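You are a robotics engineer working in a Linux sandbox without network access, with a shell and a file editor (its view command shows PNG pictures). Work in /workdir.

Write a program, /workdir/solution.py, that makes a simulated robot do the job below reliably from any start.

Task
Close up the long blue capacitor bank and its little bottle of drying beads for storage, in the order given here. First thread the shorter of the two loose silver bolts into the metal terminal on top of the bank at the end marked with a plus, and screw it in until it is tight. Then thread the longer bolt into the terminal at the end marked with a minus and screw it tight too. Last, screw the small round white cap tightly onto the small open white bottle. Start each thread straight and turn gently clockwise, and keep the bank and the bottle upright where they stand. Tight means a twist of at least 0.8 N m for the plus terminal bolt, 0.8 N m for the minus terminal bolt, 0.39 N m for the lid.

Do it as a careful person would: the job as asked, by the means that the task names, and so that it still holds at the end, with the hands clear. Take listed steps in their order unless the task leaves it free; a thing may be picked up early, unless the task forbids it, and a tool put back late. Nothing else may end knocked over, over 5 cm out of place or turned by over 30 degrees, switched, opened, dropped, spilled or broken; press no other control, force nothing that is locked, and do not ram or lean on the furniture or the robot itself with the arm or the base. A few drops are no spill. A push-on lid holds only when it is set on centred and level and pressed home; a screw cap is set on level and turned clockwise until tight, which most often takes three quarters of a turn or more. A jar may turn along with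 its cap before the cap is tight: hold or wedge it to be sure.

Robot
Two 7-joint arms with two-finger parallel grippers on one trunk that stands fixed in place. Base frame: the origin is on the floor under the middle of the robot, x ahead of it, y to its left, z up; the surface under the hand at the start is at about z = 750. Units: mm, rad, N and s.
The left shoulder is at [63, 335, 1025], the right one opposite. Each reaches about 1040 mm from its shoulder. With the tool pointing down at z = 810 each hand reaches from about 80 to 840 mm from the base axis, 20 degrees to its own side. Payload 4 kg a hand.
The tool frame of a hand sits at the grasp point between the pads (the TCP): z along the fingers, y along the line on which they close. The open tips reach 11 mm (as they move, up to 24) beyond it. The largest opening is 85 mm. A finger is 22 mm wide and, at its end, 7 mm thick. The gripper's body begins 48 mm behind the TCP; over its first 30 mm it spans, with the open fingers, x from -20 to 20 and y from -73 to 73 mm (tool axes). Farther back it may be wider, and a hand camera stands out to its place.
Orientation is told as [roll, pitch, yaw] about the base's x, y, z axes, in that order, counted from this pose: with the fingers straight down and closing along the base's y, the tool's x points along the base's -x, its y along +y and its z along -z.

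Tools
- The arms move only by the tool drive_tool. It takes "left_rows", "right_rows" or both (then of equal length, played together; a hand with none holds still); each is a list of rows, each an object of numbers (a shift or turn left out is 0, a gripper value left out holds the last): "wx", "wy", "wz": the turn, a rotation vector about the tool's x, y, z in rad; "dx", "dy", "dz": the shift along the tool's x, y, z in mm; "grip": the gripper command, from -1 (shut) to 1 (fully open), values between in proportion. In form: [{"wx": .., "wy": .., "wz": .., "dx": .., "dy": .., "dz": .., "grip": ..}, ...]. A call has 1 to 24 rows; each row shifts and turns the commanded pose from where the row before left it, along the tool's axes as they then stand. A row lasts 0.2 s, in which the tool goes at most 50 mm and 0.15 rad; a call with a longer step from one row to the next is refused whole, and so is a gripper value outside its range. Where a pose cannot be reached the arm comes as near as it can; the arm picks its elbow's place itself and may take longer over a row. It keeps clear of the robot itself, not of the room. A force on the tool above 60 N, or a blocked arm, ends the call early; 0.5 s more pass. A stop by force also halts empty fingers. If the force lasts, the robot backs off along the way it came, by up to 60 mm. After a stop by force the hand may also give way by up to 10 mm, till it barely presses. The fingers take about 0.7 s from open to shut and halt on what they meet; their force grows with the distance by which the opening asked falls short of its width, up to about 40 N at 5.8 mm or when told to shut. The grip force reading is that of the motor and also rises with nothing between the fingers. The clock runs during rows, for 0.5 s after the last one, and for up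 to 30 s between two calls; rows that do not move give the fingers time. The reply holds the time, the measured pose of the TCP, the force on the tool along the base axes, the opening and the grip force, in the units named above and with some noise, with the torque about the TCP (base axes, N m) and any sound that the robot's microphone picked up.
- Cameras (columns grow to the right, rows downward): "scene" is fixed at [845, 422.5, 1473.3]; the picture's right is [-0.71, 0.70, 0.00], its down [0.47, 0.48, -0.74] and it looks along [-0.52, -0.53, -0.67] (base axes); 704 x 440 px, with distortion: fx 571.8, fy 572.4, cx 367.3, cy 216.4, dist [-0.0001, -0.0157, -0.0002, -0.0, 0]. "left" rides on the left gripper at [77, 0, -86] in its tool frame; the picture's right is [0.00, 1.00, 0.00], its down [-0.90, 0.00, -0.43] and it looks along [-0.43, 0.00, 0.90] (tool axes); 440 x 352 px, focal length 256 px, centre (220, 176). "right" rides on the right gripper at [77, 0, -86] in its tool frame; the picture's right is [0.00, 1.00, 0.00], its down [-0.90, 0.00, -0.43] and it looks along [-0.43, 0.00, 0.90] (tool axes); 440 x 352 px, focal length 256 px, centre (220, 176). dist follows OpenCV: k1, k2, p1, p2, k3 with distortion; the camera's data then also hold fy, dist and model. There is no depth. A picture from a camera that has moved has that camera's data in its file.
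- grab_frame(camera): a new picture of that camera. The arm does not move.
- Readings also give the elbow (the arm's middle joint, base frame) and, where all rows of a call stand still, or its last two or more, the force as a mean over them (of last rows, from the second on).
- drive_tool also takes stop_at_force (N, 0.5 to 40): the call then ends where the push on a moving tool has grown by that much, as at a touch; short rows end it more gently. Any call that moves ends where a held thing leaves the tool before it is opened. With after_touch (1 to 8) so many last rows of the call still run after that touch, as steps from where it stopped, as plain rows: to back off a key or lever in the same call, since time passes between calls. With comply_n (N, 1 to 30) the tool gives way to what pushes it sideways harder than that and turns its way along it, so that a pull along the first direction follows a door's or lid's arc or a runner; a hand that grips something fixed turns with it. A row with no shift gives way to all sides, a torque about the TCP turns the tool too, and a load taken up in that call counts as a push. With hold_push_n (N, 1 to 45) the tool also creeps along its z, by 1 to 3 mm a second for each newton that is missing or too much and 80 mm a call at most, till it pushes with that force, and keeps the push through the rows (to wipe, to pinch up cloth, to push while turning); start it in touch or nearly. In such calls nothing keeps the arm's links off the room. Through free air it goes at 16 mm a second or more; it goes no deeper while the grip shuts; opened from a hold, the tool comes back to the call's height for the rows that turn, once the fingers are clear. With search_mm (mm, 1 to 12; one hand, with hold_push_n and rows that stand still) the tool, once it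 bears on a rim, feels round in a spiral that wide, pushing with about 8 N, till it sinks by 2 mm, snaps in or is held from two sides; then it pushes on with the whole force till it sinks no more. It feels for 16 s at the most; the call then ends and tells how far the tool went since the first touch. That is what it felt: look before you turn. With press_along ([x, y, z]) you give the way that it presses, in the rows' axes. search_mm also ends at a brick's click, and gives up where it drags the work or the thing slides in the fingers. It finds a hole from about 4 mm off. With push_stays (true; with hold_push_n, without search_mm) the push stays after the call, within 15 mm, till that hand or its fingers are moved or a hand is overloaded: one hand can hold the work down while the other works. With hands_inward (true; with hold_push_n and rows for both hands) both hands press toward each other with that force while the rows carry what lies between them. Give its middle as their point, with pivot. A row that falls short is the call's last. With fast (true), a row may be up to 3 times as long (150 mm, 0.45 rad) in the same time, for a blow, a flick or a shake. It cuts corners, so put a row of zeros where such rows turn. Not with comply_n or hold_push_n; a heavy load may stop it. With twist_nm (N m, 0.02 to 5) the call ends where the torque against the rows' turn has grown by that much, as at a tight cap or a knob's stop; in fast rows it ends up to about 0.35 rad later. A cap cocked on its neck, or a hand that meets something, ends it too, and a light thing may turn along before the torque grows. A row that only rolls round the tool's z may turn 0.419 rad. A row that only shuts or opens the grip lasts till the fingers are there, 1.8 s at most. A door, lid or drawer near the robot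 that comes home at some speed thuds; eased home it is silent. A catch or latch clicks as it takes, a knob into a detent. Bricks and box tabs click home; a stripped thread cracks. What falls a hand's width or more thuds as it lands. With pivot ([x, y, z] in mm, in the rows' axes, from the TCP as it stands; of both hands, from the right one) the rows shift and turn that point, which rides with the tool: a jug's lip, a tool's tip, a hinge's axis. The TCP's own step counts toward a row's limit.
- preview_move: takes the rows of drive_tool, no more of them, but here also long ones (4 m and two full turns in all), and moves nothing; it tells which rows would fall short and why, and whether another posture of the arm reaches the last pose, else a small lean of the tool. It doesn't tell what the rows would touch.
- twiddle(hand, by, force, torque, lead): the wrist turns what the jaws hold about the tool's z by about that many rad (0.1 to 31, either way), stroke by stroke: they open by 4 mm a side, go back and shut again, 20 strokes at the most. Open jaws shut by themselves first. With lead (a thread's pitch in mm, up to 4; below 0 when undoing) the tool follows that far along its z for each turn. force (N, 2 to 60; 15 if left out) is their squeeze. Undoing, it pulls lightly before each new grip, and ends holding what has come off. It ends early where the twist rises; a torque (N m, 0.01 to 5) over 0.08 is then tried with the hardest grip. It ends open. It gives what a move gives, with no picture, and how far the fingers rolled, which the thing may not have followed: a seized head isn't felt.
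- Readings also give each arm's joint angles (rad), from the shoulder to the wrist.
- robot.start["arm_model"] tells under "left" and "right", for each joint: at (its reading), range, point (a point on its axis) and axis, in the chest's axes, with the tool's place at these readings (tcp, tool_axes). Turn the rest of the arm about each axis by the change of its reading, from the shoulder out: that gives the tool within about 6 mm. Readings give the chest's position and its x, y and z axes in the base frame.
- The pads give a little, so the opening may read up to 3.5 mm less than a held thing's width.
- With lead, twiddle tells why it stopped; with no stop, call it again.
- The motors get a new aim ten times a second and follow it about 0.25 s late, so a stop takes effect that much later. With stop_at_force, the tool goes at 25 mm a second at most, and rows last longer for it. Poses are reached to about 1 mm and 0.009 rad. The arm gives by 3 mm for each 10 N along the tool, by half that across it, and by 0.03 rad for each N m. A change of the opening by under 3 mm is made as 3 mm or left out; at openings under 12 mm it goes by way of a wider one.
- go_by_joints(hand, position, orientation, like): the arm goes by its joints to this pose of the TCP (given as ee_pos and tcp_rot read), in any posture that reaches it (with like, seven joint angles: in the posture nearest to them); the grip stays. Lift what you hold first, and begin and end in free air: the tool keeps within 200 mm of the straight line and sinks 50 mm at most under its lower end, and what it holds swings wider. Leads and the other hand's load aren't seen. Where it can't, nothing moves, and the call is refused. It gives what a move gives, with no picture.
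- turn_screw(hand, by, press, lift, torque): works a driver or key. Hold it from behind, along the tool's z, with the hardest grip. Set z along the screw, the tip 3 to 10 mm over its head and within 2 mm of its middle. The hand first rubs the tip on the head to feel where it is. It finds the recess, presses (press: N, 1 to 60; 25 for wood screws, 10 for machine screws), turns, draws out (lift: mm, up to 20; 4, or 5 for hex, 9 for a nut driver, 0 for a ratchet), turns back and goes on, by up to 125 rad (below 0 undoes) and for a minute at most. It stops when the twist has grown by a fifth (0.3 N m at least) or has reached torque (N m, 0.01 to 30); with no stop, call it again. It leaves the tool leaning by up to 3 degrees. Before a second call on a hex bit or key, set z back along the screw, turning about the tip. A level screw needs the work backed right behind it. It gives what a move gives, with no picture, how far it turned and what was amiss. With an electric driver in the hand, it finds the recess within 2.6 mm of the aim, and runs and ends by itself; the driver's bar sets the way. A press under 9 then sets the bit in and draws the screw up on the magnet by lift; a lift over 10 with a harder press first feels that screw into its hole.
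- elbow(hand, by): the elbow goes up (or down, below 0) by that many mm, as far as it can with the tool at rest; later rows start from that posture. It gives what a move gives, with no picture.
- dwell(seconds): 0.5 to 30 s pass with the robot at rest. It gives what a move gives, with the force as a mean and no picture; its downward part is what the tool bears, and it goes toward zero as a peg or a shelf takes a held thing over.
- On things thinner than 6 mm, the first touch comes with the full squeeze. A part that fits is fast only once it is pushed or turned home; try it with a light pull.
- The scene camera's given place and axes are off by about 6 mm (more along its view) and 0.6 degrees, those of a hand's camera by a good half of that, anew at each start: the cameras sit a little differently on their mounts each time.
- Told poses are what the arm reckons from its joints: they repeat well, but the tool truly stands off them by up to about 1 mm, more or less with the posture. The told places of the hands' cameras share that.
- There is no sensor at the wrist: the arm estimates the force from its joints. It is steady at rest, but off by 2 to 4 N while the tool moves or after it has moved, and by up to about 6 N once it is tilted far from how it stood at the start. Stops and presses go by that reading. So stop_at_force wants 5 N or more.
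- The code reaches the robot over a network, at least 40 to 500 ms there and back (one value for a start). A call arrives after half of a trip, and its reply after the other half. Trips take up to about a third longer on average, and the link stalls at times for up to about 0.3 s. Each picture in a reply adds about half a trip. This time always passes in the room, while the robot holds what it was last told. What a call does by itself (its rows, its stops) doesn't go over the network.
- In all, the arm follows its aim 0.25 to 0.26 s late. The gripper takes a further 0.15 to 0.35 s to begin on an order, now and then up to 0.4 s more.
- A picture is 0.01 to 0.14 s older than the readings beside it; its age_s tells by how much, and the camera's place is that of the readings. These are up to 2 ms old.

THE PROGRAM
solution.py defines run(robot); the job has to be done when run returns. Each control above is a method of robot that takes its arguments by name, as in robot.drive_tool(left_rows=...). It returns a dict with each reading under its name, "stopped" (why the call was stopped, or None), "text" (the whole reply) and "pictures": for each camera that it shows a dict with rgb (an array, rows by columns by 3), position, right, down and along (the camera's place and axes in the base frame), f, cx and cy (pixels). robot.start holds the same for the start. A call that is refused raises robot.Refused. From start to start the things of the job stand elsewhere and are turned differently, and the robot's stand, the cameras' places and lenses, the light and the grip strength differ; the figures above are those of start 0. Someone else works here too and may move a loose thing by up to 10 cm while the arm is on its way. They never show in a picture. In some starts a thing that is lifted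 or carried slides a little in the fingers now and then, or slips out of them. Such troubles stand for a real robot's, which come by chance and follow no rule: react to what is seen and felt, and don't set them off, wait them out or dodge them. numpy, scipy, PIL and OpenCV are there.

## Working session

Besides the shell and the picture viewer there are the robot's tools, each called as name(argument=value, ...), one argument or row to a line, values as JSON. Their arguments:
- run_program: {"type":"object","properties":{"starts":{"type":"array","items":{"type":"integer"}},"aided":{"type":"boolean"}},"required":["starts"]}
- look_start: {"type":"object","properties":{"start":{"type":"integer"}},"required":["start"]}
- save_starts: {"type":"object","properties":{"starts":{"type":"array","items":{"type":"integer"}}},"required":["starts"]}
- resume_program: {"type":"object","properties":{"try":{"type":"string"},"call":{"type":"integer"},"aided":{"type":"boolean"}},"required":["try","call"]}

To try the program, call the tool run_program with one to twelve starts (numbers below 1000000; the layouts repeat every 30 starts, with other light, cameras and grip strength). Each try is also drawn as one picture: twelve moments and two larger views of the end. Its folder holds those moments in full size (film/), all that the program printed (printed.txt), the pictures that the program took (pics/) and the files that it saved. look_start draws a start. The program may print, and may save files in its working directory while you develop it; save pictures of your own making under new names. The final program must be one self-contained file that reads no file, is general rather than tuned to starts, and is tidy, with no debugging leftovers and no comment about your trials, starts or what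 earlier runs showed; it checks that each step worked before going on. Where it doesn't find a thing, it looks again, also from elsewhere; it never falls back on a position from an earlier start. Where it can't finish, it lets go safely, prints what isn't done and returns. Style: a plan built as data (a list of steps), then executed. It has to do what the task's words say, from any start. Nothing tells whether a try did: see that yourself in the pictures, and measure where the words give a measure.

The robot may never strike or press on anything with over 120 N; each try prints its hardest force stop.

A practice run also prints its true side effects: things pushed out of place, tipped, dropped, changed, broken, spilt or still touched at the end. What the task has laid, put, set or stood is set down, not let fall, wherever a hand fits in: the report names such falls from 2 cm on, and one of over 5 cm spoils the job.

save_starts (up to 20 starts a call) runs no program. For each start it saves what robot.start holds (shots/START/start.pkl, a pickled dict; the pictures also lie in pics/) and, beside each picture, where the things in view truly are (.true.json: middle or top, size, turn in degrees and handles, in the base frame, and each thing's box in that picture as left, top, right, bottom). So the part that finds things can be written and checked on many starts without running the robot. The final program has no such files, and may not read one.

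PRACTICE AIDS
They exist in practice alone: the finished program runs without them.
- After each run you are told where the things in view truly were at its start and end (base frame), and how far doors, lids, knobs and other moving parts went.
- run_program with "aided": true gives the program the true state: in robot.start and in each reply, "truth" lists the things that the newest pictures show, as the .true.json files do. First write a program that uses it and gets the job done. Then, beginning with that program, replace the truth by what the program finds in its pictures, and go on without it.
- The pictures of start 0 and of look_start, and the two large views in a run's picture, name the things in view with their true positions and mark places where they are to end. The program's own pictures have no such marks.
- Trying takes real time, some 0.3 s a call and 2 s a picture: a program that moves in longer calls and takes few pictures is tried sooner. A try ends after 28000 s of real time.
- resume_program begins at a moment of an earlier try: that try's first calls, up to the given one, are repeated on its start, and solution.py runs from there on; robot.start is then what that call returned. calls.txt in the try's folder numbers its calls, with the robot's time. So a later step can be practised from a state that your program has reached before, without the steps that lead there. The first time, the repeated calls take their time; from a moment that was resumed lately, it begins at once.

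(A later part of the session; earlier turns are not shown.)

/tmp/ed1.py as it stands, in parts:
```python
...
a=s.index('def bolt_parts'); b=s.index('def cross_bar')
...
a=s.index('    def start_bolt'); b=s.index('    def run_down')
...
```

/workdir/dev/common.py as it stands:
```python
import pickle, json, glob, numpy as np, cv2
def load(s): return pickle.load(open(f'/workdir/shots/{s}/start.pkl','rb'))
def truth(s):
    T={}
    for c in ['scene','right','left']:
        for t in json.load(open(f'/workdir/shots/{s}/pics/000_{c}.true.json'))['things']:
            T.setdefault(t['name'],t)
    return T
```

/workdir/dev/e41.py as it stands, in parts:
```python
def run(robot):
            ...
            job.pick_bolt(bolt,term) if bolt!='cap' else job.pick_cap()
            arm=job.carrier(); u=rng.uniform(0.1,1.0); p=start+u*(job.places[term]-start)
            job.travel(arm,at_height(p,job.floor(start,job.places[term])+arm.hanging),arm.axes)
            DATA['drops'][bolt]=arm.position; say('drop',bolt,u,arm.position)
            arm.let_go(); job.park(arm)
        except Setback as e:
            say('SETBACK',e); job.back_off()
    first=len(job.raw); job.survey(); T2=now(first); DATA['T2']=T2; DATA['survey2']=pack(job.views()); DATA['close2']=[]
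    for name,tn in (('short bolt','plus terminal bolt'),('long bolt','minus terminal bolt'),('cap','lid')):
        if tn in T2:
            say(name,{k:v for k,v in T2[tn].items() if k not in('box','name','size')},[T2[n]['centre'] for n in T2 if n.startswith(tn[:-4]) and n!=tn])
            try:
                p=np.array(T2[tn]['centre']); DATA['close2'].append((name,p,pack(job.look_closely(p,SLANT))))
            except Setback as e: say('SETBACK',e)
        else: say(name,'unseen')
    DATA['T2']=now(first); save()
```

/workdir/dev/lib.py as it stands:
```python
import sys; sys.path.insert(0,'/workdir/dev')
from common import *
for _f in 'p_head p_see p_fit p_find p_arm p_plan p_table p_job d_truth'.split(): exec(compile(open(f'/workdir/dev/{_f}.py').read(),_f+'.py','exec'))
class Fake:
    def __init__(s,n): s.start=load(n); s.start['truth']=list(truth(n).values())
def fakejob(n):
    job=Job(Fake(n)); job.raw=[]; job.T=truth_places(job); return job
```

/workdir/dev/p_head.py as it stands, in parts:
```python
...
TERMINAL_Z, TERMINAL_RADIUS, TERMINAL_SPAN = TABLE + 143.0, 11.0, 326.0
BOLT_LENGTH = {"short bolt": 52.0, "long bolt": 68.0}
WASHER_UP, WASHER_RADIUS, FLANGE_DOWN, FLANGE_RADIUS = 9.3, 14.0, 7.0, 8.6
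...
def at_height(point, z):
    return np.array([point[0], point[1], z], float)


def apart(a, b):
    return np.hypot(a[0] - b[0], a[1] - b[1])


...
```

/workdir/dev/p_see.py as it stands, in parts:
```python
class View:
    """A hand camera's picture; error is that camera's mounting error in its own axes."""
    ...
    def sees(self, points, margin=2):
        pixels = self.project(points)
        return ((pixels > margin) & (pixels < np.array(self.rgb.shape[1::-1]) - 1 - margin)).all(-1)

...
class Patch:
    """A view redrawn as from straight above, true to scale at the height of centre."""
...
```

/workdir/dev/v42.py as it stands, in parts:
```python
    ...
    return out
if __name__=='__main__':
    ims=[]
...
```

View /tmp/a.png

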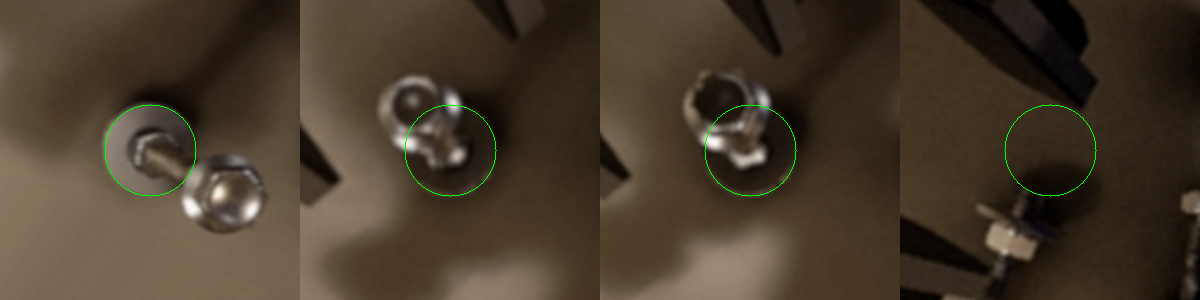

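```bash
cd /workdir/dev; cat > ident.py <<'EOF'
from lib import *
STARTS=[150,151,153,157,160,163,165,168,172,175]
def unpack(L):
    out=[]
    for p,e in L:
        p=dict(p); p['rgb']=cv2.imdecode(p['png'],1); out.append(View(p,e))
    return out
def ident(s,run='039'):
    D=pickle.load(open(f'/workdir/runs/{run}_start{s}/ident.pkl','rb'))
    for k in ('survey','survey2'): D[k]=unpack(D[k])
    for k in ('close','close2'): D[k]=[(n,p,unpack(v)) for n,p,v in D[k]]
    return D
if __name__=='__main__':
    caps,bolts=[],[]
    for s in STARTS:
        D=ident(s)
        for n,p,vs in D['close2']:
            t=D['T2'][{'cap':'lid','short bolt':'plus terminal bolt','long bolt':'minus terminal bolt'}[n]]
            p=np.array(t['centre'])
            if n=='cap' and s!=150:
                best=min([v for v in D['survey2'] if v.sees(p,10)],key=lambda v:apart(v.place,p))
                col=np.vstack([cv2.resize(Patch(v,at_height(p,762),30,0.5).rgb.astype(np.uint8),(150,150)) for v in [best]+vs[:1]])
                cv2.putText(col,f"{s} {t['tilt']}",(2,12),0,0.45,(0,255,0)); caps.append(col)
            elif n!='cap' and (t['tilt']>20 or p[2]>850):
                im=cv2.resize(Patch(vs[0],p,55,0.7).rgb.astype(np.uint8),(150,150)); cv2.putText(im,f"{s} {n[0]}",(2,12),0,0.45,(0,255,0)); bolts.append(im)
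    W=7
    pad=lambda L:np.hstack(L+[L[0]*0]*(W-len(L)))
    cv2.imwrite('/tmp/a.png',np.vstack([pad(caps),pad(bolts[:W]),pad(bolts[W:])])[...,::-1])
EOF
python ident.py
```

```text
(no output)
```

View /tmp/a.png

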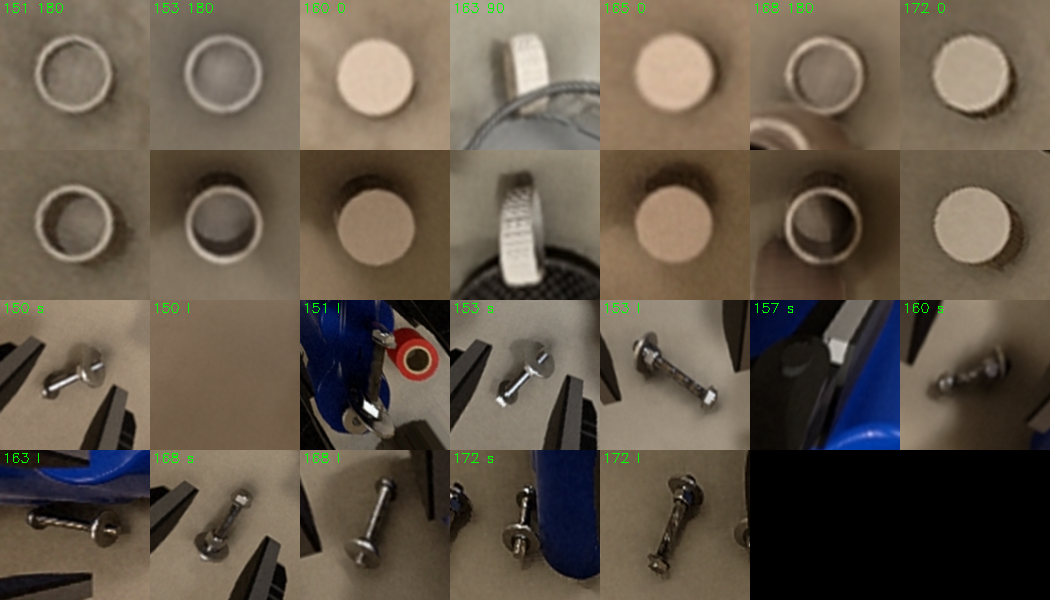

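```bash
cd /workdir/dev && ls && wc -l p_*.py d_truth.py && cat mk.sh && cat p_head.py p_see.py
```

```text
bak
base0.py
common.py
d_truth.py
e1.py
e10.py
e11.py
e12.py
e13.py
e14.py
e2.py
e20.py
e21.py
e22.py
e23.py
e24.py
e25.py
e3.py
e30.py
e31.py
e32.py
e33.py
e4.py
e40.py
e41.py
e5.py
e6.py
e7.py
e8.py
e9.py
ed.py
ident.py
kin0.py
lib.py
m1.py
m2.py
mk.sh
mont.py
old_job.py
old_job2.py
p_arm.py
p_find.py
p_fit.py
p_head.py
p_job.py
p_plan.py
p_see.py
p_table.py
sc0.png
sc12.png
sc18.png
sc24.png
sc6.png
t.png
t1.py
t10.py
t11.py
t12.py
t13.py
t14.py
t2.py
t3.py
t4.py
t5.py
t6.py
t7.py
t8.py
t9.py
v40.py
v41.py
v42.py
vis0.py
  248 p_arm.py
  146 p_find.py
   42 p_fit.py
   93 p_head.py
  393 p_job.py
  113 p_plan.py
  129 p_see.py
  203 p_table.py
   55 d_truth.py
 1422 total
#!/bin/bash
cd /workdir/dev; cat p_head.py p_see.py p_fit.py p_find.py p_arm.py p_plan.py p_table.py p_job.py d_truth.py "$@" > ../solution.py
"""Screw two bolts into a capacitor bank and a cap onto a bottle. Units: mm, rad, N, N m."""
import collections
import contextlib
import functools
import operator

import cv2
import numpy as np
from scipy.optimize import least_squares
from scipy.spatial.transform import Rotation

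TABLE = 750.0
BANK_TOP, BANK_RADIUS, SIGN_INWARD = TABLE + 140.0, 31.0, 49.0
TERMINAL_Z, TERMINAL_RADIUS, TERMINAL_SPAN = TABLE + 143.0, 11.0, 326.0
BOLT_LENGTH = {"short bolt": 52.0, "long bolt": 68.0}
WASHER_UP, WASHER_RADIUS, FLANGE_DOWN, FLANGE_RADIUS = 9.3, 14.0, 7.0, 8.6
PITCH, THREAD_DEPTH = 1.25, 8.0
SEAT_Z = TERMINAL_Z + WASHER_UP - THREAD_DEPTH
CAP_HEIGHT, CAP_RADIUS = 12.0, 15.3
MOUTH_Z, MOUTH_AXES, BOTTLE_AXES = TABLE + 64.0, (10.5, 7.0), (20.5, 14.0)
CAPPED_Z = MOUTH_Z + 6.5

FINGERTIP, PAD_HALF_WIDTH, WRIST_BACK, CAMERA = 23.5, 11.0, 310.0, np.array([77.0, 0.0, -86.0])
STRETCH, FARTHEST_LOOK, SLANT = (258.0, 728.0), 640.0, 0.65
BACK_OFF, SWING_HEIGHT = 70.0, TABLE + 310.0
BOLT_TWIST, CAP_TWIST, TRIES = 0.8, 0.39, 5
OUTLOOKS = ([(490, 420, 0), (440, 230, 0), (600, 170, 0), (400, -20, -90)], [(490, -330, 0), (440, -200, 0), (600, -130, 0), (400, -60, 90)])
TRUNK = [(np.array([x, y, 0.0]),) * 2 + (50.0, top) for x, y, top in [(20, 0, 2000), (60, 330, 1025), (60, -330, 1025)]]
UP = np.array([0.0, 0.0, 1.0])
QUARTER = np.pi / 2
by_score = operator.itemgetter(0)


class Setback(Exception):
    """A step did not work out; it may be tried again."""


class OutOfReach(Setback):
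    """An arm fell short of a pose."""


class Hopeless(Setback):
    """A step cannot be done from where the robot stands."""


def turn(vector):
    return Rotation.from_rotvec(vector).as_matrix()


def turn_of(matrix):
    return Rotation.from_matrix(matrix).as_rotvec()


def heading(angle):
    angle = np.asarray(angle, float)
    return np.stack([np.cos(angle), np.sin(angle), 0 * angle], -1)


def bearing(vector):
    return np.arctan2(vector[..., 1], vector[..., 0])


def at_height(point, z):
    return np.array([point[0], point[1], z], float)


def apart(a, b):
    return np.hypot(a[0] - b[0], a[1] - b[1])


def wrap(angle):
    return (angle + np.pi) % (2 * np.pi) - np.pi


def ramp(value, zero, one):
    return np.clip((value - zero) / (one - zero), 0, 1)


def unit(vector):
    return vector / np.linalg.norm(vector)


def rigid(matrix):
    u, _, vt = np.linalg.svd(np.array(matrix, float))
    return u @ vt


def pointing(angle, dip=QUARTER):
    """Tool axes that point along a bearing, dip below level, with the camera above or ahead."""
    x = np.sin(dip) * heading(angle) + np.cos(dip) * UP
    z = np.cos(dip) * heading(angle) - np.sin(dip) * UP
    return np.stack([x, np.cross(z, x), z], -1)


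class View:
    """A hand camera's picture; error is that camera's mounting error in its own axes."""

    def __init__(self, picture, error=np.zeros(6)):
        self.picture = picture
        self.rgb = np.asarray(picture["rgb"], np.float32)
        axes = rigid([picture["right"], picture["down"], picture["along"]])
        self.place = np.array(picture["position"], float) + error[:3] @ axes
        self.axes = turn(error[3:]) @ axes
        self.focal, self.middle = picture["f"], np.array([picture["cx"], picture["cy"]])

    def project(self, points):
        local = (points - self.place) @ self.axes.T
        return local[..., :2] / np.maximum(local[..., 2:], 1.0) * self.focal + self.middle

    def on_plane(self, pixel, z):
        ray = np.append((pixel - self.middle) / self.focal, 1.0) @ self.axes
        return self.place + ray * (z - self.place[2]) / ray[2]

    def sees(self, points, margin=2):
        pixels = self.project(points)
        return ((pixels > margin) & (pixels < np.array(self.rgb.shape[1::-1]) - 1 - margin)).all(-1)

    def colours(self, points):
        pixels = self.project(points).astype(np.float32)
        found = cv2.remap(self.rgb, pixels, None, cv2.INTER_CUBIC, borderMode=cv2.BORDER_REPLICATE)
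        return found.clip(0, 255)

    def pixel_size(self, point):
        return np.linalg.norm(point - self.place) / self.focal


class Patch:
    """A view redrawn as from straight above, true to scale at the height of centre."""

    def __init__(self, view, centre, half, step):
        self.step = step
        span = np.arange(-round(half / step), round(half / step) + 1) * step
        self.points = np.dstack([*np.meshgrid(span, span), np.zeros((len(span),) * 2)]) + centre
        self.rgb, self.seen = view.colours(self.points), view.sees(self.points)
        self.grey = self.rgb.mean(-1) + 4
        self.pixel = max(view.pixel_size(at_height(view.place, centre[2])), 0.8)
        tone = cv2.GaussianBlur(np.sqrt(self.rgb + 4), (0, 0), max(0.6 * self.pixel / step, 0.7))
        down, right = np.gradient(tone, step / self.pixel, axis=(0, 1))
        slope = right + 1j * down
        power, direction = (abs(slope) ** 2).sum(-1), (slope ** 2).sum(-1) * self.seen
        strongest = cv2.dilate(power, np.ones((2 * round(self.pixel / step) + 1,) * 2))
        self.edges, self.grain, self.busy = direction / (strongest + 0.04), direction / (power + 0.01), power / (power + 0.15)

    def follows(self, a, b, angle):
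        t = np.linspace(0, 2 * np.pi, 256, endpoint=False)
        rim = (a * np.cos(t) + 1j * b * np.sin(t)) * np.exp(1j * angle) / self.step
        normal = np.exp(2j * (angle + np.arctan2(a * np.sin(t), b * np.cos(t))))
        half = int(a / self.step) + 1
        kernel = np.zeros((2 * half + 1,) * 2, np.complex64)
        np.add.at(kernel, (np.rint(rim.imag).astype(int) + half, np.rint(rim.real).astype(int) + half), normal / len(t))
        return sum(cv2.filter2D(part(self.edges).astype(np.float32), -1, part(kernel).copy()) for part in (np.real, np.imag))

    def outline(self, a, b=None, angle=0.0):
        """How well an edge follows an ellipse about each point, and none runs just outside it."""
        b, gap = b or a, 2.5 * self.pixel
        return self.follows(a, b, angle) - 0.7 * self.follows(a + gap, b + gap, angle).clip(0)

    def mean(self, values, outer, inner=-1.0):
        span = np.arange(-int(outer / self.step), int(outer / self.step) + 1) * self.step
        radius = np.hypot(*np.meshgrid(span, span))
        kernel = ((radius <= outer) & (radius > inner)).astype(np.float32)
        return cv2.filter2D(values.astype(np.float32), -1, kernel / kernel.sum())

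    def roughness(self, outer, inner=-1.0):
        mean = self.mean(self.grey, outer, inner)
        return np.sqrt(np.maximum(self.mean(self.grey ** 2, outer, inner) / mean ** 2 - 1, 0))

    def blue(self):
        return self.rgb[..., 2] > 1.25 * self.rgb[..., :2].max(-1) + 4

    def plain(self):
        return self.rgb.min(-1) + 12 > 0.45 * self.rgb.max(-1)

    def peaks(self, score, least):
        size = 2 * int(12 / self.step) + 1
        top = (score > least) & (score >= cv2.dilate(score, np.ones((size, size), np.uint8)))
        return sorted(zip(score[top], self.points[top]), key=by_score, reverse=True)


def on_table(patch):
    return ramp(patch.mean(patch.plain() & (patch.grey > 0.3 * np.median(patch.grey)), 27, 18), 0.5, 0.8)


def terminal_score(layer, z=TERMINAL_Z, radius=TERMINAL_RADIUS):
    patch = layer(z)
    blue = patch.blue()
    return (patch.outline(radius) * ramp(patch.mean(blue, radius + 15, radius + 3), 0.1, 0.35)
            * ramp(patch.mean(blue, 9), 0.7, 0.3))


def bolt_score(layer):
    foot, flanges = layer(TABLE + WASHER_UP), []
    for length in BOLT_LENGTH.values():
        head = layer(TABLE + length - 6)
        flanges.append(cv2.dilate(head.outline(FLANGE_RADIUS), np.ones((3, 3))).clip(0)
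                       * ramp(head.roughness(8), 0.03, 0.08) * ramp(head.mean(head.plain(), 8), 0.5, 0.8))
    return np.sqrt(foot.outline(WASHER_RADIUS).clip(0) * np.max(flanges, 0)) * on_table(foot)


def cap_score(layer, z=TABLE + CAP_HEIGHT):
    patch = layer(z)
    lighter = patch.mean(patch.grey, 12) / patch.mean(patch.grey, 21, 17)
    return (patch.outline(CAP_RADIUS) * ramp(patch.roughness(11), 0.13, 0.07) * on_table(patch)
            * patch.mean(patch.plain(), 12) * ramp(lighter, 0.85, 1.0))


def mouth_score(layer):
    patch = layer(MOUTH_Z)
    oval = np.max([patch.outline(*MOUTH_AXES, angle) for angle in np.arange(8) * np.pi / 8], 0)
    darker = patch.mean(patch.grey, 5) / patch.mean(patch.grey, 15, 11.5)
    return (oval * ramp(darker, 0.6, 0.35) * ramp(patch.roughness(16, 12), 0.45, 0.25)
            * ramp(patch.mean(patch.plain(), 16, 11), 0.6, 0.9))


KINDS = {
    "terminal": (terminal_score, TERMINAL_Z),
    "washer": (lambda layer: terminal_score(layer, SEAT_Z + 2, WASHER_RADIUS), SEAT_Z + 2),
    "bolt": (bolt_score, TABLE + WASHER_UP),
    "cap": (cap_score, TABLE + CAP_HEIGHT),
    "bottle": (mouth_score, MOUTH_Z),
    "capped bottle": (lambda layer: cap_score(layer, CAPPED_Z), CAPPED_Z),
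}
```

```bash
cd /workdir/dev && cat p_fit.py p_find.py
```

```text
def fit_outline(view, guess, search, a, b=None):
    """Centre, turn and quality of the level circle or ellipse near guess; the arc toward the camera does not count."""
    patch = Patch(view, guess, search + a + 6, 0.4)
    near = np.linalg.norm(patch.points - guess, axis=-1) <= search
    angles = np.arange(12) * np.pi / 12 if b else [0.0]
    scores = np.array([patch.outline(a, b, angle) * near for angle in angles])
    best = np.unravel_index(scores.argmax(), scores.shape)
    centre, angle, grown = patch.points[best[1:]].copy(), angles[best[0]], 0.0
    t = np.linspace(0, 2 * np.pi, 120, endpoint=False)
    for reach in (1.8, 1.2):
        rim = np.c_[a * np.cos(t), (b or a) * np.sin(t), 0 * t] @ turn(angle * UP).T
        normal = heading(angle + np.arctan2(a * np.sin(t), (b or a) * np.cos(t)))
        offsets = grown + np.linspace(-reach, reach, 41) * patch.pixel
        profile = view.colours(centre + rim[:, None] + normal[:, None] * offsets[:, None])
        slope = np.linalg.norm(np.gradient(cv2.GaussianBlur(profile, (0, 0), 3, sigmaY=1), axis=1), axis=-1)
        edge = slope.argmax(1)
        hidden = normal @ (view.place - centre) > 0.12 * (view.place[2] - centre[2]) + 0.25 * apart(view.place, centre)
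        used = (edge > 3) & (edge < 37) & ~hidden
        if used.sum() < 20:
            return centre, angle, 0.0
        model = np.c_[normal[:, :2], np.ones(len(t)), np.cross(rim, normal)[:, 2]][used]
        prior = np.array([0.0, 0.0, 1.0, 1.0])
        fit = least_squares(lambda x: np.r_[model @ x - offsets[edge[used]], prior * x],
                            np.zeros(4), loss="cauchy", f_scale=0.2 * patch.pixel)
        centre[:2] += fit.x[:2]
        grown, angle = fit.x[2], angle + fit.x[3]
    agreeing = (abs(fit.fun[:-4]) < 0.35 * patch.pixel).sum() / (~hidden).sum()
    return centre, angle, agreeing * ramp(scores.max(), 0.1, 0.25)


def mount_error(views, centres):
    """The camera's mounting error from several sightings of one point, and the misfit left."""
    pixels = [view.project(centre) for view, centre in zip(views, centres)]

    def misfit(x):
        seen = [View(view.picture, x[:6]).on_plane(pixel, centres[0][2])[:2] for view, pixel in zip(views, pixels)]
        return np.r_[np.ravel(seen - x[6:]), x[:3] / 25, x[3:6] / 0.05]

    fit = least_squares(misfit, np.r_[np.zeros(6), centres[0][:2]], loss="soft_l1", f_scale=0.3, x_scale="jac")
    return fit.x[:6], at_height(fit.x[6:], centres[0][2]), abs(fit.fun[:-6]).max()


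def score_map(view, kind, centre, half, step):
    score, height = KINDS[kind]
    layer = functools.lru_cache(None)(lambda z: Patch(view, at_height(centre, z), half, step))
    return layer(height), score(layer)


def support(views, kind, point):
    """How much the better half of the views that take in point show such a thing there."""
    scores = []
    for view in views:
        if view.sees(point, 10):
            patch, score = score_map(view, kind, point, 45, 1.0)
            scores.append(score[np.linalg.norm(patch.points - point, axis=-1) < 7].max())
    return np.mean(sorted(scores + [0.0], reverse=True)[:max(2, (len(scores) + 1) // 2)])


def spots(views, kind):
    """Places where some view shows what may be such a thing."""
    peaks, places = [], []
    for view in views:
        patch, score = score_map(view, kind, view.on_plane(view.middle, TABLE), 380, 1.25)
        peaks += patch.peaks(score, 0.12)[:4]
    for _, place in sorted(peaks, key=by_score, reverse=True):
        if all(apart(place, other) > 12 for other in places):
            places.append(place)
    return places


def candidates(views, kind):
    """Support and place of each spot, best first."""
    return sorted(((support(views, kind, place), place) for place in spots(views, kind)), key=by_score, reverse=True)


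def bolt_shape(axis, length):
    """Rim points of a bolt's shank, washer, nut, flange and head, from its middle; axis runs from tip to head."""
    across, t = unit(np.cross(axis, [0.3, 0.1, 1.0])), np.arange(24)[:, None] * np.pi / 12
    rim = np.cos(t) * across + np.sin(t) * np.cross(axis, across)
    sizes = [(0, length - 7, 4), (WASHER_UP - 1.6, WASHER_UP, WASHER_RADIUS), (10, 18, 7),
             (length - 8, length - 6, FLANGE_RADIUS), (length - 6, length - 0.5, 7)]
    return np.array([np.r_[low * axis + radius * rim, high * axis + radius * rim] for low, high, radius in sizes]) - length / 2 * axis


def lying(length, angles):
    """Height of the middle, and axes, of a bolt that rests on washer and flange with its head toward each bearing."""
    slope = np.arctan2(WASHER_RADIUS - FLANGE_RADIUS, length - FLANGE_DOWN - WASHER_UP)
    return TABLE + FLANGE_RADIUS + (length / 2 - FLANGE_DOWN) * np.sin(slope), np.cos(slope) * heading(angles) - np.sin(slope) * UP


def correlate(image, kernel):
    return cv2.matchTemplate(np.asarray(image, np.float32), np.asarray(kernel, np.float32), cv2.TM_CCORR)


def silhouette_match(view, middle, shapes, search):
    """For each shape and each level shift of it: how well edges follow its outline, and how much of it is in sight."""
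    rays = middle + shapes - view.place
    flats = (view.place - middle + rays * (middle[2] - view.place[2]) / rays[..., 2:])[..., :2]
    half, found = int(abs(flats).max()) + 9, []
    patch = Patch(view, middle, half + search, 1.0)
    bank = cv2.morphologyEx(patch.blue().astype(np.uint8), cv2.MORPH_OPEN, np.ones((5, 5)))
    free = (1 - cv2.dilate(bank, np.ones((7, 7)))) * patch.seen
    for flat in flats:
        mask = np.zeros((4 * half + 2,) * 2, np.uint8)
        for corners in np.rint((flat + half + 0.25) * 32).astype(np.int32):
            cv2.fillConvexPoly(mask, cv2.convexHull(corners), 1, shift=4)
        mask = cv2.resize(mask.astype(np.float32), None, fx=0.5, fy=0.5, interpolation=cv2.INTER_AREA)
        down, right = np.gradient(cv2.GaussianBlur(mask, (0, 0), 0.7))
        rim = np.hypot(down, right)
        outline = (right + 1j * down) ** 2 / (rim + 1e-6) / rim.sum()
        band = abs(cv2.distanceTransform((mask < 0.5).astype(np.uint8), cv2.DIST_L2, 3) - 2.5 * patch.pixel - 3) < 2
        edges = cv2.dilate(sum(correlate(part(patch.grain) * free, part(outline)) for part in (np.real, np.imag)), np.ones((3, 3)))
        found.append((edges - 0.5 * correlate(patch.busy * free, band / band.sum()), correlate(free, rim / rim.sum())))
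    return np.swapaxes(found, 0, 1)


def bolt_match(views, middle, axes, length, search=8):
    """How much the views show a bolt of that length near middle along one of the axes; then its middle and its axis."""
    total, weights = np.zeros((len(axes),) + (2 * search + 1,) * 2), 0.3
    shapes = np.array([bolt_shape(axis, length) for axis in axes])
    for view in views:
        if view.sees(middle, 20) and apart(view.place, middle) < 1.5 * (view.place[2] - TABLE):
            match, in_sight = silhouette_match(view, middle, shapes, search)
            weight = in_sight * min(1.0, 1.2 / view.pixel_size(middle)) ** 2
            total, weights = total + weight * match, weights + weight * in_sight
    score = total / weights
    best, y, x = np.unravel_index(score.argmax(), score.shape)
    return score[best, y, x], middle + [x - search, y - search, 0], axes[best]


def standing_match(views, place, length):
    return bolt_match(views, at_height(place, TABLE + length / 2), [UP], length)


def lying_match(views, place, length, search, angles=np.arange(24) * np.pi / 12):
    height, axes = lying(length, angles)
    return bolt_match(views, at_height(place, height), axes, length, search)


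def rim_ahead(view, washer, forward):
    """How far a held washer, seen against the blue bank, lies ahead of where it is thought to be."""
    shifts = np.arange(-32, 33) / 4
    arc = washer + (WASHER_RADIUS + 0.7) * heading(bearing(forward) + np.linspace(-0.4, 0.4, 15))
    rgb = view.colours(arc + shifts[:, None, None] * forward).mean(1)
    step = np.gradient(rgb[:, 2] / (rgb.sum(1) + 10))
    return shifts[step.argmax()] if step.max() > 0.03 else None


def cross_bar(views, terminal, other):
    """How dark the cross bar of the sign beside a terminal is, as a share of its long bar."""
    along = unit(at_height(other - terminal, 0))
    span = np.arange(-24, 25) * 0.5
    grid = at_height(terminal, BANK_TOP) + (SIGN_INWARD + span[None, :, None]) * along + span[:, None, None] * np.cross(UP, along)
    bar = np.zeros((23, 23))
    for columns in (slice(1, 8), slice(15, 22)):
        bar[10:13, columns], bar[5:8, columns], bar[15:18, columns] = -2, 1, 1
    sums = np.zeros(2)
    for view in views:
        tone = np.log(view.colours(grid)[..., 2] + 10)
        tone = np.minimum(tone, np.median(tone) + 0.1)
        long_bar, cross = correlate(tone, bar), correlate(tone, bar.T)
        best = (long_bar + 0.5 * cross.clip(0)).argmax()
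        sums += cross.flat[best], long_bar.flat[best]
    return sums[0] / max(sums[1], 4.0)


def other_things(views, bare):
    """Points of the table, 20 mm apart, that no view shows bare; the table is bare round the point bare."""
    patches = [Patch(view, np.array([560.0, 0.0, TABLE]), 760, 2.5) for view in views]
    points = patches[0].points
    free, seen = np.zeros((2,) + points.shape[:2], np.uint8)
    for view, patch in zip(views, patches):
        near = patch.seen & (np.linalg.norm(points - view.place, axis=-1) < 620)
        calm = near & (patch.mean(patch.busy, 5) < 0.25) & patch.plain()
        if calm.sum() > 100:
            shade = np.log((cv2.blur(patch.rgb, (3, 3)) + 8) / (np.median(patch.rgb[calm], 0) + 8))
            alike = calm & (abs(shade - shade[..., 1:2]).max(-1) < 0.22) & (shade[..., 1] > -0.9)
            free |= cv2.morphologyEx(alike.astype(np.uint8), cv2.MORPH_OPEN, np.ones((7, 7)))
            seen |= near
    labels = cv2.connectedComponents(free)[1]
    around = labels[(free > 0) & (np.linalg.norm(points - bare, axis=-1) < 100)]
    if not len(around):
        return np.zeros((0, 3))
    table, hull = (labels == np.bincount(around).argmax()).astype(np.uint8), np.zeros_like(free)
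    cv2.fillConvexPoly(hull, cv2.convexHull(cv2.findNonZero(table)), 1)
    things = cv2.morphologyEx(cv2.erode(hull, np.ones((13, 13))) & seen & (1 - table), cv2.MORPH_OPEN, np.ones((9, 9)))
    return points[::8, ::8][(things - cv2.erode(things, np.ones((17, 17))))[::8, ::8] > 0]
```

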